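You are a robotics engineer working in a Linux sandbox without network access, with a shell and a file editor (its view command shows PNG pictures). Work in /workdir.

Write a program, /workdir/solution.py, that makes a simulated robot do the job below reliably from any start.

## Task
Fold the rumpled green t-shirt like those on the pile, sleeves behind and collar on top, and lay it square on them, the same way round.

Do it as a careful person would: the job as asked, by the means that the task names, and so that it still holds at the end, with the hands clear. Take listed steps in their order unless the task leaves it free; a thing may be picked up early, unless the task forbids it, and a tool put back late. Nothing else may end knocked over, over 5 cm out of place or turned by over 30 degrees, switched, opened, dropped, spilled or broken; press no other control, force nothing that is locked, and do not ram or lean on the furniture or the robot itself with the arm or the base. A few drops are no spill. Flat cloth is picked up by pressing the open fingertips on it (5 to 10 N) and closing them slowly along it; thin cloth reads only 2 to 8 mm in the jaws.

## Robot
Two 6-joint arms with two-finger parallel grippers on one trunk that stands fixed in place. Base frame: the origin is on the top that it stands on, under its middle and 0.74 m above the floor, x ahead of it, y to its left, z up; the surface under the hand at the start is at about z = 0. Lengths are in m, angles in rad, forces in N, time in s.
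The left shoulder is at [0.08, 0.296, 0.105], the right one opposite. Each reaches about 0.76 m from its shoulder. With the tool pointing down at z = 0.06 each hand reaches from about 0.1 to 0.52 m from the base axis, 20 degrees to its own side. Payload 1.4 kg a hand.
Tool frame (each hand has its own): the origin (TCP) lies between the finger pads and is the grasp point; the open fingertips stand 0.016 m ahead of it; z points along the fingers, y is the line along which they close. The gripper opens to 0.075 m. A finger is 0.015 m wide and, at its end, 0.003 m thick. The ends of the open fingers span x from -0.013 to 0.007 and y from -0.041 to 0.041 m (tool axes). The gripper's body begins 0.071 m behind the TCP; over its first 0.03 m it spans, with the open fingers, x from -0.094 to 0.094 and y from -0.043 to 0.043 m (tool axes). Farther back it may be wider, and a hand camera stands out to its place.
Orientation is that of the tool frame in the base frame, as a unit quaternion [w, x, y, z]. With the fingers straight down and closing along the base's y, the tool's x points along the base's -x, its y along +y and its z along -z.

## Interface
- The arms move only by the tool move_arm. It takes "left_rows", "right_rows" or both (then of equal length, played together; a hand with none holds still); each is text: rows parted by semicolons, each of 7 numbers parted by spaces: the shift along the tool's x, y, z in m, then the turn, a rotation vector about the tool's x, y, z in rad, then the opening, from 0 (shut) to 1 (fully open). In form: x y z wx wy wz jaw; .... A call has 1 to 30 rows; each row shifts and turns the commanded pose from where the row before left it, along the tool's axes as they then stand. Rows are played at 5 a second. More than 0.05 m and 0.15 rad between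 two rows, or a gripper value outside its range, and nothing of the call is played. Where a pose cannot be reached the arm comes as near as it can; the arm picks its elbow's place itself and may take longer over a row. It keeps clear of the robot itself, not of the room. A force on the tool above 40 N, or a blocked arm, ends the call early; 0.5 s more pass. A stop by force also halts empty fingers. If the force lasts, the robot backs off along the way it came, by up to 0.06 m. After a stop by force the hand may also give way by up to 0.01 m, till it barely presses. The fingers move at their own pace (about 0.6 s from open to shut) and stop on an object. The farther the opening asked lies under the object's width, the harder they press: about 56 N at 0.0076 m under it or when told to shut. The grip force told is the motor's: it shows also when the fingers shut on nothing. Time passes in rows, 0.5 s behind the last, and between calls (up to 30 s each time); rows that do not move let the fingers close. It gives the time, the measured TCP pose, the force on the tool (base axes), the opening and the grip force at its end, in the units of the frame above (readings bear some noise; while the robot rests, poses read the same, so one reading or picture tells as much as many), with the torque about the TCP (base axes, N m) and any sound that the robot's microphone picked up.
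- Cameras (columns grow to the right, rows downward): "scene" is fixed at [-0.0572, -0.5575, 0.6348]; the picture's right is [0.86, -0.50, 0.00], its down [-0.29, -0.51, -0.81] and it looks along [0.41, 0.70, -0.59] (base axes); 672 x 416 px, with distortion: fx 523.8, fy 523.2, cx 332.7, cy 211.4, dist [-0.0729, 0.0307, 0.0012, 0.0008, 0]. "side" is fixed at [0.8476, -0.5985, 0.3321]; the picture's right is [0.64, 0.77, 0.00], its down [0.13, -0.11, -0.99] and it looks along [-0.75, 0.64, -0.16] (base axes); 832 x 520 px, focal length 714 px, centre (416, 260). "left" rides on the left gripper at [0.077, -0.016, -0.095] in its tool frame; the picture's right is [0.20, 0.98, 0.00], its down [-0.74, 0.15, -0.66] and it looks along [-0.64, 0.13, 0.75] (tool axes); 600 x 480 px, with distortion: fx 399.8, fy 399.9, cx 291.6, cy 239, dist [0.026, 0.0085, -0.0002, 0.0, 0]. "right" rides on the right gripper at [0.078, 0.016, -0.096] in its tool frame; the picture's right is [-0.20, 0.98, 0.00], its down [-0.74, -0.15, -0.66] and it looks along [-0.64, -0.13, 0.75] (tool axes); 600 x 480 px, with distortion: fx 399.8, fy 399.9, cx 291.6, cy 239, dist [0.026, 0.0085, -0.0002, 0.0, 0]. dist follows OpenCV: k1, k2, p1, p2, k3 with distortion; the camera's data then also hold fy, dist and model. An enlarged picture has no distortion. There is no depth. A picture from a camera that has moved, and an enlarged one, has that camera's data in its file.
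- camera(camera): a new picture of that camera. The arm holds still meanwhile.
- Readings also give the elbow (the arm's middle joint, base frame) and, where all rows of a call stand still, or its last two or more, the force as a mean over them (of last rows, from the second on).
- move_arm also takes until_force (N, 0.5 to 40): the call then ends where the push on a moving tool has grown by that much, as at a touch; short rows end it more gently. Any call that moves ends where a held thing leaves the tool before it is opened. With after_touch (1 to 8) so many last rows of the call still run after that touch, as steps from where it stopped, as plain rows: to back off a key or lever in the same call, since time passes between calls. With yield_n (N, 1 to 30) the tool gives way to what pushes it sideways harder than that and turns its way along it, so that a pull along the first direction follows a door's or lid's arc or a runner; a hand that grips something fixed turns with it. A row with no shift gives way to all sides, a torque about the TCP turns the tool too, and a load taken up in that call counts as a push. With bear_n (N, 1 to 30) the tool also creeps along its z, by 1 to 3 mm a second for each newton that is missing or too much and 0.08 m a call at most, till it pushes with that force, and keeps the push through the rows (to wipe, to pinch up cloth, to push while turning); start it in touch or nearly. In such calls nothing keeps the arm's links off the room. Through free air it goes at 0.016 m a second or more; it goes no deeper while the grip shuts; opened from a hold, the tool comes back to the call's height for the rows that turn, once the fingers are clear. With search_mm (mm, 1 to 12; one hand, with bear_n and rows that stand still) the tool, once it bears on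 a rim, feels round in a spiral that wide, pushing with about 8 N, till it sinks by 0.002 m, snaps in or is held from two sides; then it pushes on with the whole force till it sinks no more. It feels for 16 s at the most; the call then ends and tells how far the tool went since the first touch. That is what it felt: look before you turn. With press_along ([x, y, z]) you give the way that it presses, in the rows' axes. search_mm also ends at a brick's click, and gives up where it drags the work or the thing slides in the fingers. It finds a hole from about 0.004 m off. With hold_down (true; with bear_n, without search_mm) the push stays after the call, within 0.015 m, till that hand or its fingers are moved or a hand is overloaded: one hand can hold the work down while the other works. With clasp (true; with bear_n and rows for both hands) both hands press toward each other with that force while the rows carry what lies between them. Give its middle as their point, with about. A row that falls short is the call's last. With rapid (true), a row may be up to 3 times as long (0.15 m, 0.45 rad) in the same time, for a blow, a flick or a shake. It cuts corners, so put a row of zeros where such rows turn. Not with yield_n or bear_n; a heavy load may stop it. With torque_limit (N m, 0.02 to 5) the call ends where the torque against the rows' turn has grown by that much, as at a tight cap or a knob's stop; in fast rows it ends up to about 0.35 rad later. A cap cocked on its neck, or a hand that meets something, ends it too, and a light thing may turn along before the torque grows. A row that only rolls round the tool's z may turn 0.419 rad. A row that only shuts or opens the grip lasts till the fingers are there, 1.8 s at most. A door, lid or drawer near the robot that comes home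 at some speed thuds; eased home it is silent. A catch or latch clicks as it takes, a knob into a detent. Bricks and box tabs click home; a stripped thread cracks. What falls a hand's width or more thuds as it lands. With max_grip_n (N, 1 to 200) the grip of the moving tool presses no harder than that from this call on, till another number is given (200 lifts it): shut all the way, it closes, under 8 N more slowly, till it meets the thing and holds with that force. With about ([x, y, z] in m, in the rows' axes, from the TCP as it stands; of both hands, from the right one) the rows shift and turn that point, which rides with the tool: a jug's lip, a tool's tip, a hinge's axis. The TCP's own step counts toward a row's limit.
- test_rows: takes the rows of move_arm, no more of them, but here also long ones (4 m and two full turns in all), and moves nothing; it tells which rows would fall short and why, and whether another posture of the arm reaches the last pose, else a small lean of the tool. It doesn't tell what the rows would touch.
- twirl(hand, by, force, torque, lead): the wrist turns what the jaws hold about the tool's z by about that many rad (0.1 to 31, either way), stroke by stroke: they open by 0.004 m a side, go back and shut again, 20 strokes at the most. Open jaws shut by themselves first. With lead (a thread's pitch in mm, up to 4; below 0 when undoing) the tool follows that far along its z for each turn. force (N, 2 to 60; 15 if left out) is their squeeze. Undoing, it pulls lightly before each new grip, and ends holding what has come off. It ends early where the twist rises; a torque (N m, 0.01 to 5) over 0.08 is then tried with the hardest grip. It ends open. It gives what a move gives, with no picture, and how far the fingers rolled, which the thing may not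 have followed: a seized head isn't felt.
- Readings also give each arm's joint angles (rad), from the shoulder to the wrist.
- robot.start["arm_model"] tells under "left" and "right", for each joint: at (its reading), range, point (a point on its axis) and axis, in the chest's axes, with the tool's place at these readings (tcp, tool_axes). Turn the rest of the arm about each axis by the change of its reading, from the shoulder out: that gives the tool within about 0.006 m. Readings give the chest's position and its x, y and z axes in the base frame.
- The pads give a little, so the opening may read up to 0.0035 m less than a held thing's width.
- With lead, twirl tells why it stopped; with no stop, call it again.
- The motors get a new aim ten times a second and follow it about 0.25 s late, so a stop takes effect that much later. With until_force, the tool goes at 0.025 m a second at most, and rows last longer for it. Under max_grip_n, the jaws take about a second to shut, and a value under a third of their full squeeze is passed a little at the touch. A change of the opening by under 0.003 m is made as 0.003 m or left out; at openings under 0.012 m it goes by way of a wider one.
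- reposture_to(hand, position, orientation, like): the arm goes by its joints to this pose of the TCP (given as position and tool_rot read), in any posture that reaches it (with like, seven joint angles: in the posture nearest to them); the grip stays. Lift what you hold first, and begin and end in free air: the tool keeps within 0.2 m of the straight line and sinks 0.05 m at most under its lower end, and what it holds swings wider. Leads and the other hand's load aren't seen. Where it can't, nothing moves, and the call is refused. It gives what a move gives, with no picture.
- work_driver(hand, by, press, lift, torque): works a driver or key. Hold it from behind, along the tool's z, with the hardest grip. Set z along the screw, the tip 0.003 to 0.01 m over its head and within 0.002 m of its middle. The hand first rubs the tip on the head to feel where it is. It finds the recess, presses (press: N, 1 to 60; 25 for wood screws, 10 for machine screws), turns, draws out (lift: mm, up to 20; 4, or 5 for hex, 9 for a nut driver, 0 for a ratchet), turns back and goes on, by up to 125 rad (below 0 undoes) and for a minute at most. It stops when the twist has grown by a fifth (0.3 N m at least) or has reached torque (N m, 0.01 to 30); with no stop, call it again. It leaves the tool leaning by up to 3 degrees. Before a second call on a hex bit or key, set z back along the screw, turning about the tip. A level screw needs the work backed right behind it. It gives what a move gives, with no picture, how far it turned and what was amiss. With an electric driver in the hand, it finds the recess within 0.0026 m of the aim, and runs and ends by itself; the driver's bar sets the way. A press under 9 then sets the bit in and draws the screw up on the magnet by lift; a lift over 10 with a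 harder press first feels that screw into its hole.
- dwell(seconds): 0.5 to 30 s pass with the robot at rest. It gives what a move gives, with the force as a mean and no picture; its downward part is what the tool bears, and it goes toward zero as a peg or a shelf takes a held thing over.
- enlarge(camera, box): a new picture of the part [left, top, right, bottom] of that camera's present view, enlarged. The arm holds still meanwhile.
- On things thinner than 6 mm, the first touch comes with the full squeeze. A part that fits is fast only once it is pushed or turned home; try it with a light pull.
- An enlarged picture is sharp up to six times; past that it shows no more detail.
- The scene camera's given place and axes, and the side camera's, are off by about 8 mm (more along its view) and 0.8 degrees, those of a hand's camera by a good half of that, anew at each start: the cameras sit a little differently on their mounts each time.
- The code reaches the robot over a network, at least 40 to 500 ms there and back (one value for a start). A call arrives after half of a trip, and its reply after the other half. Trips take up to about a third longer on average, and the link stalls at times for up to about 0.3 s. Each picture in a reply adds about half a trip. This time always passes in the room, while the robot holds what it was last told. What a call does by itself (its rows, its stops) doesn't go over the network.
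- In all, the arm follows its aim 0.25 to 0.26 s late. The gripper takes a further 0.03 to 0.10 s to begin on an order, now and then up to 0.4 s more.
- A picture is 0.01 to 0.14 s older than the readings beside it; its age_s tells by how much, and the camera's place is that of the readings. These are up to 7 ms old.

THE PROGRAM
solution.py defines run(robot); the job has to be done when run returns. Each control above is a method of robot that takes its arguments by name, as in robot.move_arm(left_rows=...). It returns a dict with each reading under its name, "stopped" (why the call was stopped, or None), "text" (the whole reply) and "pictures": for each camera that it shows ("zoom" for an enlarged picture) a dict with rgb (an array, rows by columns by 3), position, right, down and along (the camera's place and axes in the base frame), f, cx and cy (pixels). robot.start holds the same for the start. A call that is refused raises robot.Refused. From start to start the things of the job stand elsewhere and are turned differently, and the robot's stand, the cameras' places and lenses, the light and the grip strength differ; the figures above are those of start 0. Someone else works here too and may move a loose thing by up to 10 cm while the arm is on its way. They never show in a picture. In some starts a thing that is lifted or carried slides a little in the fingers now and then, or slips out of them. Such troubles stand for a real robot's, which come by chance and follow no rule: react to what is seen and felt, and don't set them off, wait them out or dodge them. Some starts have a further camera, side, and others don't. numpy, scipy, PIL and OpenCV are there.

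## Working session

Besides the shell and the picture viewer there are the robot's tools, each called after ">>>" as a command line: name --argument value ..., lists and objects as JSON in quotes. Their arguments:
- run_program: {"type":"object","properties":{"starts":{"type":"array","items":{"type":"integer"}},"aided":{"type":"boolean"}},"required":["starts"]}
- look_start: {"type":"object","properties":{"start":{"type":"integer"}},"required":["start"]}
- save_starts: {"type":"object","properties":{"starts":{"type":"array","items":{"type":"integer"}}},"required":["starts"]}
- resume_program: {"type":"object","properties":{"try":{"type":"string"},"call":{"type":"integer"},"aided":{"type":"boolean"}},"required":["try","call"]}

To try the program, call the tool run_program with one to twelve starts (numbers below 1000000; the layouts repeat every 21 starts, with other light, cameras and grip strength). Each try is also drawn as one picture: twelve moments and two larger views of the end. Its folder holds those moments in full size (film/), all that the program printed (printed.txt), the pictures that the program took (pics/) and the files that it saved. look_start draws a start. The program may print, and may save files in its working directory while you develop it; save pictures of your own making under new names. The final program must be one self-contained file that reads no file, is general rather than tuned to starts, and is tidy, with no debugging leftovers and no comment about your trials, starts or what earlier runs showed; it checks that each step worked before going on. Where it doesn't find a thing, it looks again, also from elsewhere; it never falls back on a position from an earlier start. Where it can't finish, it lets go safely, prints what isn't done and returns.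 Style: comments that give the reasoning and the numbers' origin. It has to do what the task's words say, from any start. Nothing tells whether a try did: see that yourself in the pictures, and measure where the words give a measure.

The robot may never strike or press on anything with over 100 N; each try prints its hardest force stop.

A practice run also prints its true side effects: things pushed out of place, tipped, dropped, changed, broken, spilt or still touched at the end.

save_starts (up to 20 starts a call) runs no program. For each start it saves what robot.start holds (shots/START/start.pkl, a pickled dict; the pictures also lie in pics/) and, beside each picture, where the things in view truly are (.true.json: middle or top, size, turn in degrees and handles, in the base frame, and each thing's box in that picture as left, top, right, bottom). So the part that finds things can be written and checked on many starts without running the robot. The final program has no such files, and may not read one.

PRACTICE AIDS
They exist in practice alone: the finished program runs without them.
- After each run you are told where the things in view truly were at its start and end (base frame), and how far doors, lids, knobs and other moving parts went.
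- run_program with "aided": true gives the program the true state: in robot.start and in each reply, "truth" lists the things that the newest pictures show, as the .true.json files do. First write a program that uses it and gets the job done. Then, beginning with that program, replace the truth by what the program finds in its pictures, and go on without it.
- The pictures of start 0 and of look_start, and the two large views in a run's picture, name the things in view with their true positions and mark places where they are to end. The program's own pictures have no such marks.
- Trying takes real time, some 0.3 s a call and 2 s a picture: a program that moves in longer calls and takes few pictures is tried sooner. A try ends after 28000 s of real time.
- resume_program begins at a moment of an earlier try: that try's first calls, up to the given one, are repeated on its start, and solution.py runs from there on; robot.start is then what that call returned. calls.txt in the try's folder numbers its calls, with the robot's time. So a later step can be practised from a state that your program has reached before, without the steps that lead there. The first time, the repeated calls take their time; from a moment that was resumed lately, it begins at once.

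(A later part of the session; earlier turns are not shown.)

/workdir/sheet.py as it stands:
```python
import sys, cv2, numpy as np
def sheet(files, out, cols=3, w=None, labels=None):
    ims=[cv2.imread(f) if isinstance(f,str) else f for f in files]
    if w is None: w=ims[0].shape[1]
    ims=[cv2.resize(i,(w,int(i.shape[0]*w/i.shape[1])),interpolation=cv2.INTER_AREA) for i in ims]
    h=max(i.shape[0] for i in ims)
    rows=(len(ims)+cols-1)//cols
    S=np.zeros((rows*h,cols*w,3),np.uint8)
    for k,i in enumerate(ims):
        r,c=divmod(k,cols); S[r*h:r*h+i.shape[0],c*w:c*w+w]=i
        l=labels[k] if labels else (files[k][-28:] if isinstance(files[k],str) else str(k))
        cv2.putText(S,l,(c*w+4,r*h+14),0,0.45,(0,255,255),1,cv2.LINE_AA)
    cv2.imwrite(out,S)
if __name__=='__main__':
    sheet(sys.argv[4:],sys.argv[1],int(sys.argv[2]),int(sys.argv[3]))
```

View /workdir/v/a.png

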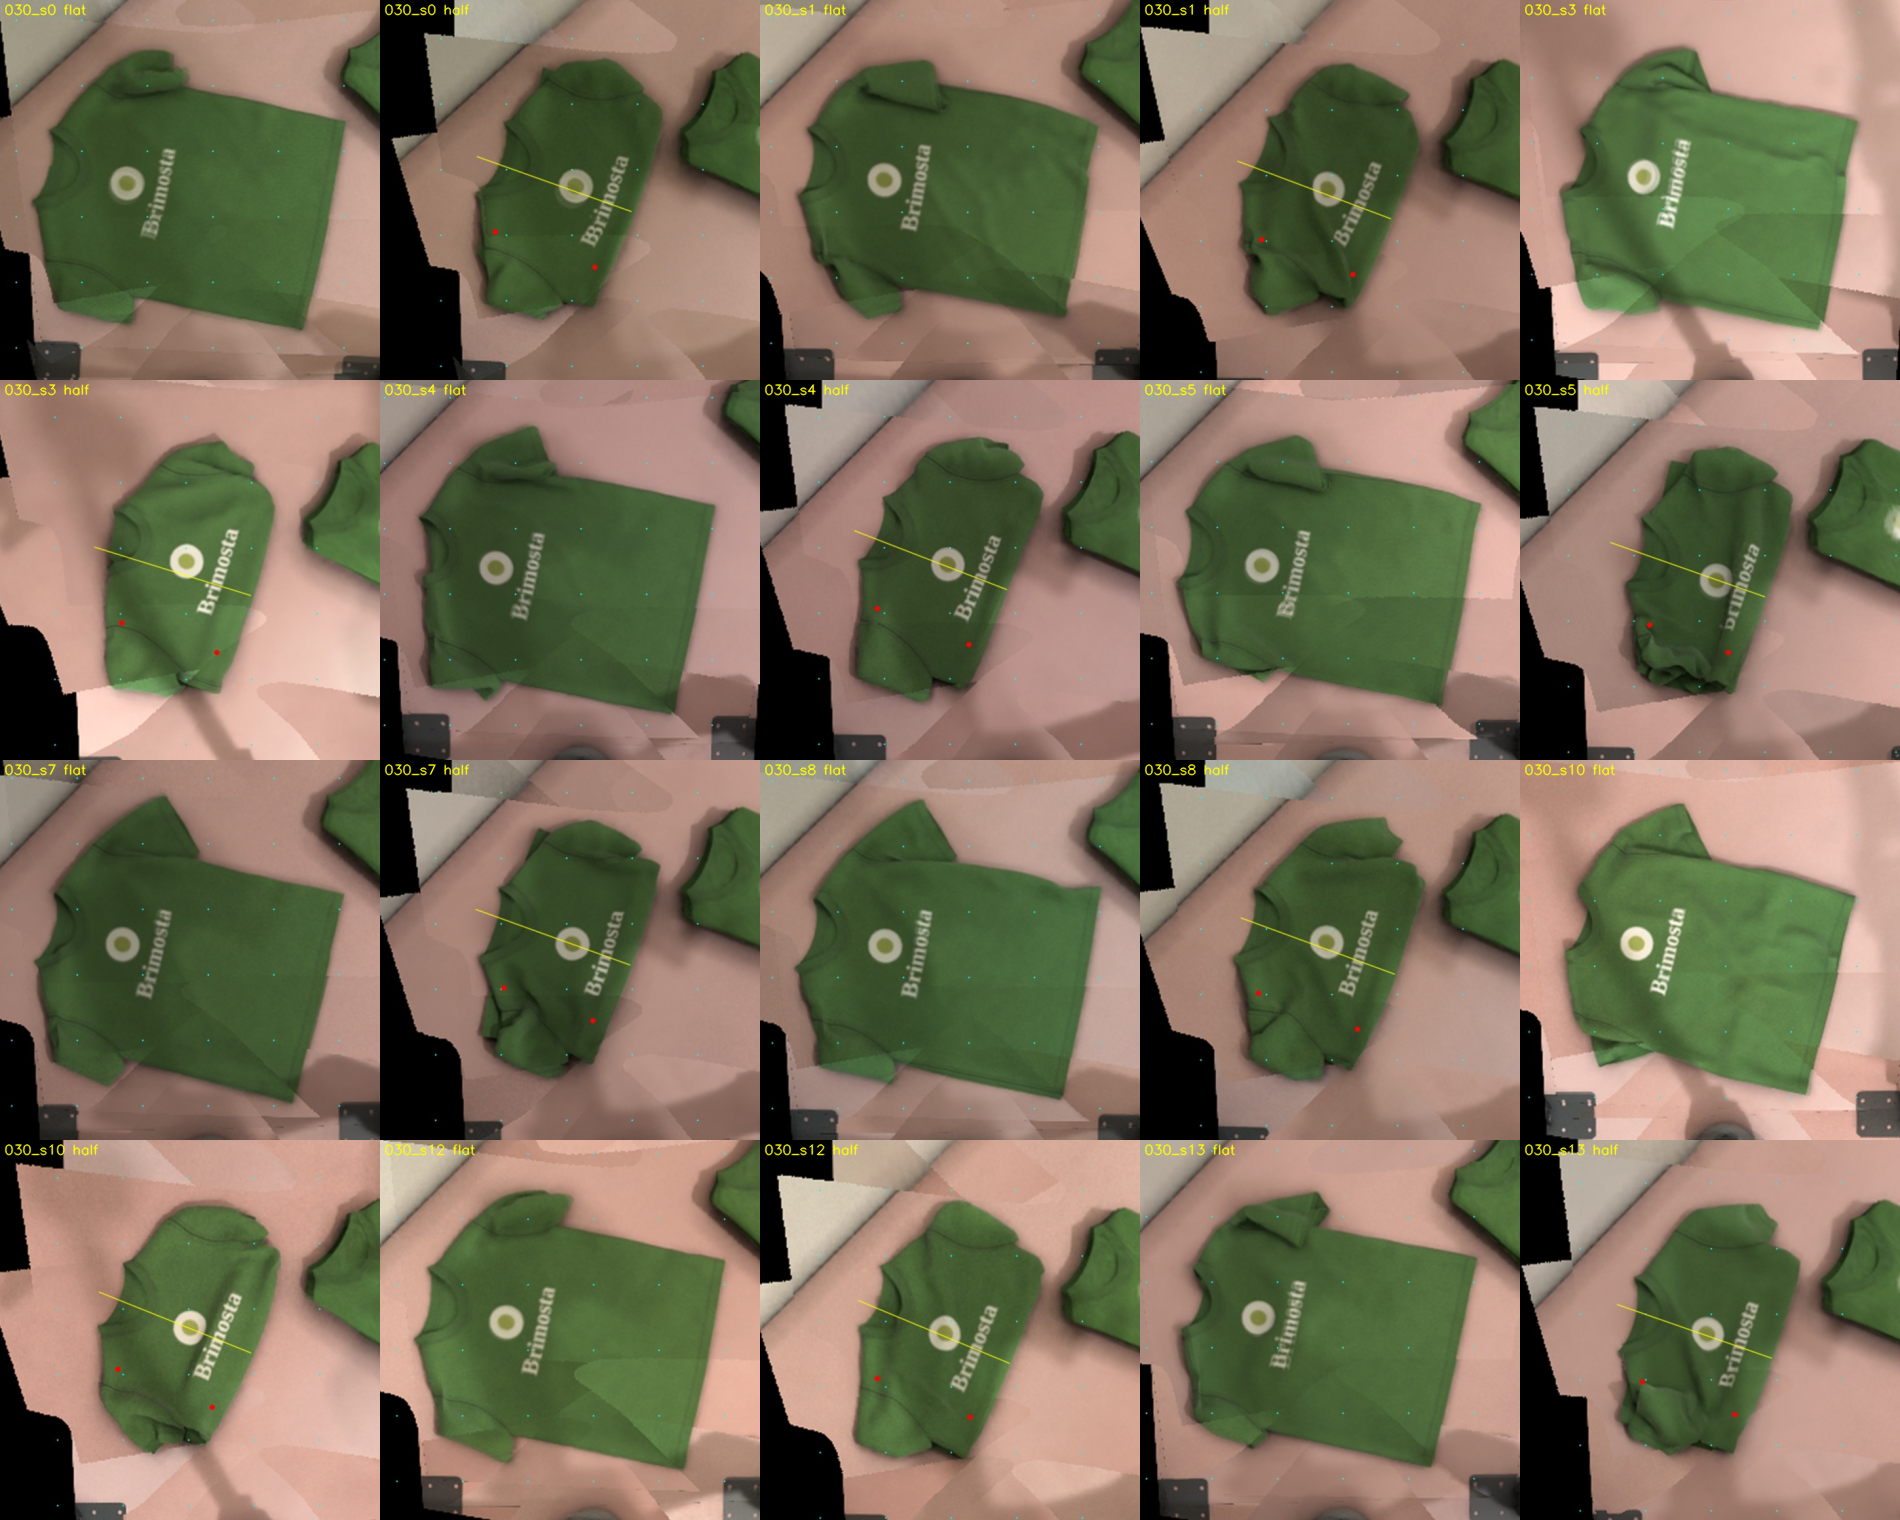

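```bash
cd /workdir && for r in runs/029* runs/030*; do echo $r $(grep -h -E "^(first|pile)" $r/printed.txt | cut -c1-90) $(grep -h "^slid" $r/log.txt | head -2); done; cat lib.py | head -40; grep -h "^\[" runs/030_start3/log.txt | sed -n '62,100p' | cut -c1-170
```

```text
runs/029_start0 pile [ 0.434 -0.171 0. ] 59 [([0.44, -0.146, 0.031], -29.0), ([0.449, -0.136, 0.01], -3 slid [0.025 0.017 0.002]
runs/029_start1 pile [ 0.429 -0.172 0. ] 57 [([0.433, -0.167, 0.031], -32.0), ([0.443, -0.159, 0.01], - slid [0.023 0.016 0.001]
runs/029_start10 pile [ 0.412 -0.189 0. ] 45 [([0.404, -0.187, 0.031], -44.0), ([0.414, -0.188, 0.01], - slid [-0.007 0.002 -0.003]
runs/029_start12 pile [ 0.43 -0.173 0. ] 61 [([0.421, -0.166, 0.031], -29.0), ([0.43, -0.156, 0.01], -3 slid [ 0.023 0.015 -0.001]
runs/029_start16 pile [ 0.411 -0.193 0. ] 46 [([0.394, -0.189, 0.031], -43.0), ([0.405, -0.192, 0.01], - slid [-0.008 0.003 -0.004]
runs/029_start4 pile [ 0.43 -0.175 0. ] 57 [([0.411, -0.165, 0.031], -33.0), ([0.421, -0.156, 0.01], - slid [0.031 0.016 0. ]
runs/029_start5 pile [ 0.429 -0.173 0. ] 56 [([0.415, -0.167, 0.031], -33.0), ([0.424, -0.158, 0.01], - slid [0.026 0.016 0.001]
runs/029_start7 pile [ 0.426 -0.178 0. ] 54 [([0.417, -0.173, 0.031], -36.0), ([0.427, -0.164, 0.01], - slid [0.025 0.016 0. ]
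runs/029_start8 pile [ 0.438 -0.176 0. ] 59 [([0.44, -0.164, 0.031], -30.0), ([0.452, -0.162, 0.01], -3 slid [0.024 0.016 0.001]
runs/029_start9 pile [ 0.4 -0.107 0. ] 101 [([0.404, -0.183, 0.031], -36.0), ([0.416, -0.192, 0.01], slid [-0.005 0.005 -0.002]
runs/030_start0 pile [ 0.441 -0.195 0. ] 63 [([0.447, -0.168, 0.031], -24.0), ([0.458, -0.161, 0.01], - slid [0.032 0.004 0.001]
runs/030_start1 first [ 0.443 -0.197 0. ] 65 pile [ 0.442 -0.198 0. ] 65 [([0.448, -0.194, 0.031], -24.0), ([0.459, -0.187, 0.01], - slid [0.031 0.003 0.001] slid [0.017 0.004 0.001]
runs/030_start10 first [ 0.405 -0.214 0. ] 43 pile [ 0.425 -0.209 0. ] 55 [([0.415, -0.205, 0.031], -35.0), ([0.424, -0.203, 0.01], - slid [-0.012 -0.009 -0.003] slid [-0.005 -0.007 -0.002]
runs/030_start12 pile [ 0.44 -0.196 0. ] 66 [([0.43, -0.188, 0.031], -24.0), ([0.441, -0.181, 0.01], -2 slid [0.033 0.003 0.002] slid [0.012 0.008 0. ]
runs/030_start13 pile [ 0.442 -0.197 0. ] 65 [([0.431, -0.201, 0.031], -25.0), ([0.442, -0.193, 0.01], - slid [0.034 0.005 0.001] slid [0.01 0.008 0. ]
runs/030_start3 first [ 0.411 -0.213 0. ] 52 pile [ 0.426 -0.207 0. ] 61 [([0.433, -0.203, 0.031], -29.0), ([0.44, -0.201, 0.01], -3 slid [-0.011 -0.009 -0.005] slid [-0.001 -0.006 -0.001]
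runs/030_start4 pile [ 0.442 -0.2 0. ] 64 [([0.423, -0.189, 0.031], -26.0), ([0.434, -0.182, 0.01], - slid [ 0.04 0.005 -0. ] slid [ 0.009 0.008 -0.001]
runs/030_start5 first [ 0.445 -0.193 0. ] 63 pile [ 0.444 -0.194 0. ] 62 [([0.43, -0.188, 0.031], -26.0), ([0.443, -0.18, 0.01], -29 slid [0.036 0.006 0.001] slid [0.019 0.006 0.002]
runs/030_start7 pile [ 0.443 -0.203 0. ] 66 [([0.435, -0.2, 0.031], -24.0), ([0.446, -0.193, 0.01], -26 slid [0.034 0.002 0.001] slid [ 0.011 0.007 -0.002]
runs/030_start8 pile [ 0.442 -0.196 0. ] 63 [([0.446, -0.185, 0.031], -26.0), ([0.457, -0.178, 0.01], - slid [0.032 0.005 0.002] slid [ 0.013 0.008 -0. ]
for _f in ('a_geometry','b_motion','c_vision','d_map'): exec(open(f'/workdir/src/{_f}.py').read())
import glob,pickle,sys,re
from sheet import sheet
[83] 7s t=178.8 n=21 {'bear_n': 8}  | r [ 416 -207   35] F[-5 -4  8] g74.7/0
[84] 3s t=180.4 n=3   | r [ 424 -200  105] F[6 2 3] g75.1/0
[85] 3s t=185.0 n=18   | l [255 302 296] F[ 0 -2 -1] g75.1/0 | r [ 425 -218  283] F[ 2 -2  1] g75.1/0
[87] 3s t=189.8 n=16   | r [ 407 -214  141] F[2 0 2] g75.1/0
[88] 1s t=191.0 n=2   | r [ 414 -212   63] F[3 1 1] g75.1/0
[89] 1s t=192.0 n=1   | r [ 409 -214   57] F[2 0 0] g75.1/0
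[90] 1s t=193.2 n=1   | r [ 408 -213   57] F[-2 -2 -1] g75.1/0
[91] 1s t=194.9 n=4 {'bear_n': 8}  | r [ 411 -213   52] F[0 0 1] g75.1/0
[92] 2s t=196.5 n=4 {'bear_n': 8}  | r [ 413 -212   43] F[-1  0  2] g75.1/0
[93] 3s t=198.2 n=4 {'bear_n': 8}  | r [ 413 -212   40] F[0 0 7] g74.7/0
[94] 4s t=199.8 n=4 {'bear_n': 8}  | r [ 414 -212   40] F[1 0 9] g74.7/0
[95] 3s t=201.4 n=4 {'bear_n': 8}  | r [ 427 -204   39] F[-6 -4  7] g75.1/0
[96] 2s t=202.9 n=3   | r [ 420 -207  107] F[ 1  1 -1] g75.1/0
[97] 4s t=207.1 n=17   | l [256 302 299] F[ 0  0 -2] g75.1/0 | r [ 422 -214  289] F[ 1 -1  0] g75.1/0
[100] 4s t=210.5 n=7   | l [255 302 299] F[0 2 3] g75.1/0 | r [ 169 -133  366] F[-1 -1  2] g75.1/0
[102] 3s t=214.2 n=11   | l [170 133 360] F[-1 -2  1] g75.1/0 | r [ 253 -300  294] F[-1  1 -1] g75.1/0
[104] 1s t=216.4 n=4   | l [298  63 394] F[-2  2 -5] g75.1/0
[106] 4s t=222.9 n=25   | l [290 204 105] F[1 0 2] g75.1/0 | r [244  45 109] F[-3 -4 -1] g75.1/0
[107] 3s t=224.4 n=3   | l [289 204  22] F[0 1 1] g59.9/0 | r [242  54  25] F[2 1 1] g59.9/0
[108] 5s t=225.4 n=1   | l [288 205  20] F[ 0 -2  1] g59.9/0 | r [240  50  18] F[0 1 1] g59.9/0
[109] 6s t=226.5 n=1   | l [289 205  20] F[-1  0  0] g59.9/0 | r [240  50  18] F[-1 -1 -1] g59.9/0
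[110] 11s t=228.1 n=4 {'bear_n': 8}  | l [289 204   8] F[ 2 -1  1] g59.9/0
[111] 11s t=229.8 n=4 {'bear_n': 8}  | l [290 205   6] F[-1  0  9] g59.9/0
[112] 11s t=231.4 n=4 {'bear_n': 8}  | l [290 205   6] F[-2 -1 10] g59.9/0
[113] 12s t=233.1 n=4 {'bear_n': 8}  | r [241  53  11] F[-1  0  2] g59.9/0
[114] 12s t=234.7 n=4 {'bear_n': 8}  | r [244  57   8] F[-2 -1  5] g59.9/0
[115] 13s t=236.3 n=4 {'bear_n': 8}  | r [245  60   8] F[0 0 8] g59.9/0
[116] 9s t=237.4 n=1   | r [239  48  12] F[-1  0 -2] g59.9/0
[117] 9s t=238.6 n=1   | r [237  44  22] F[ 1  1 -1] g59.9/0
[118] 12s t=240.2 n=4 {'bear_n': 8}  | r [237  46  17] F[0 1 2] g59.9/0
[119] 13s t=241.8 n=4 {'bear_n': 8}  | r [240  48   8] F[1 2 2] g59.9/0
[120] 14s t=243.5 n=4 {'bear_n': 8}  | r [242  52   8] F[-2  0  7] g59.9/0
[121] 30s t=247.2 n=1 {'max_grip_n': 25}  | l [300 201   6] F[-3  2  8] g3.7/58 | r [246  58   8] F[ 0 -2  6] g4.8/50
[122] 10s t=248.2 n=1   | l [290 206  25] F[ 0 -1 -2] g4.1/26 | r [241  50  25] F[ 2  2 -1] g5.6/26
[123] 48s t=253.9 n=24   | l [ 429 -120  393] F[ 0 -2  0] g4.1/25 | r [ 351 -264  398] F[0 1 1] g5.2/25
[126] 33s t=258.8 n=14   | l [ 546 -183  249] F[-3  4  0] g4.1/25 | r [ 472 -320  249] F[-3  1 -3] g5.2/24
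[128] 40s t=263.4 n=16   | l [ 404 -102   66] F[ 3 -4  0] g4.1/25 | r [ 324 -235   66] F[2 1 2] g5.2/24
[131] 50s t=270.3 n=1   | l [ 403 -102   66] F[ 2 -3  0] g22.9/0 | r [ 324 -234   66] F[ 1 -1  1] g22.2/0
[132] 14s t=272.4 n=6   | l [382 -94 191] F[-3  2 -2] g22.9/0 | r [ 305 -235  189] F[-3  0 -3] g22.2/0
```

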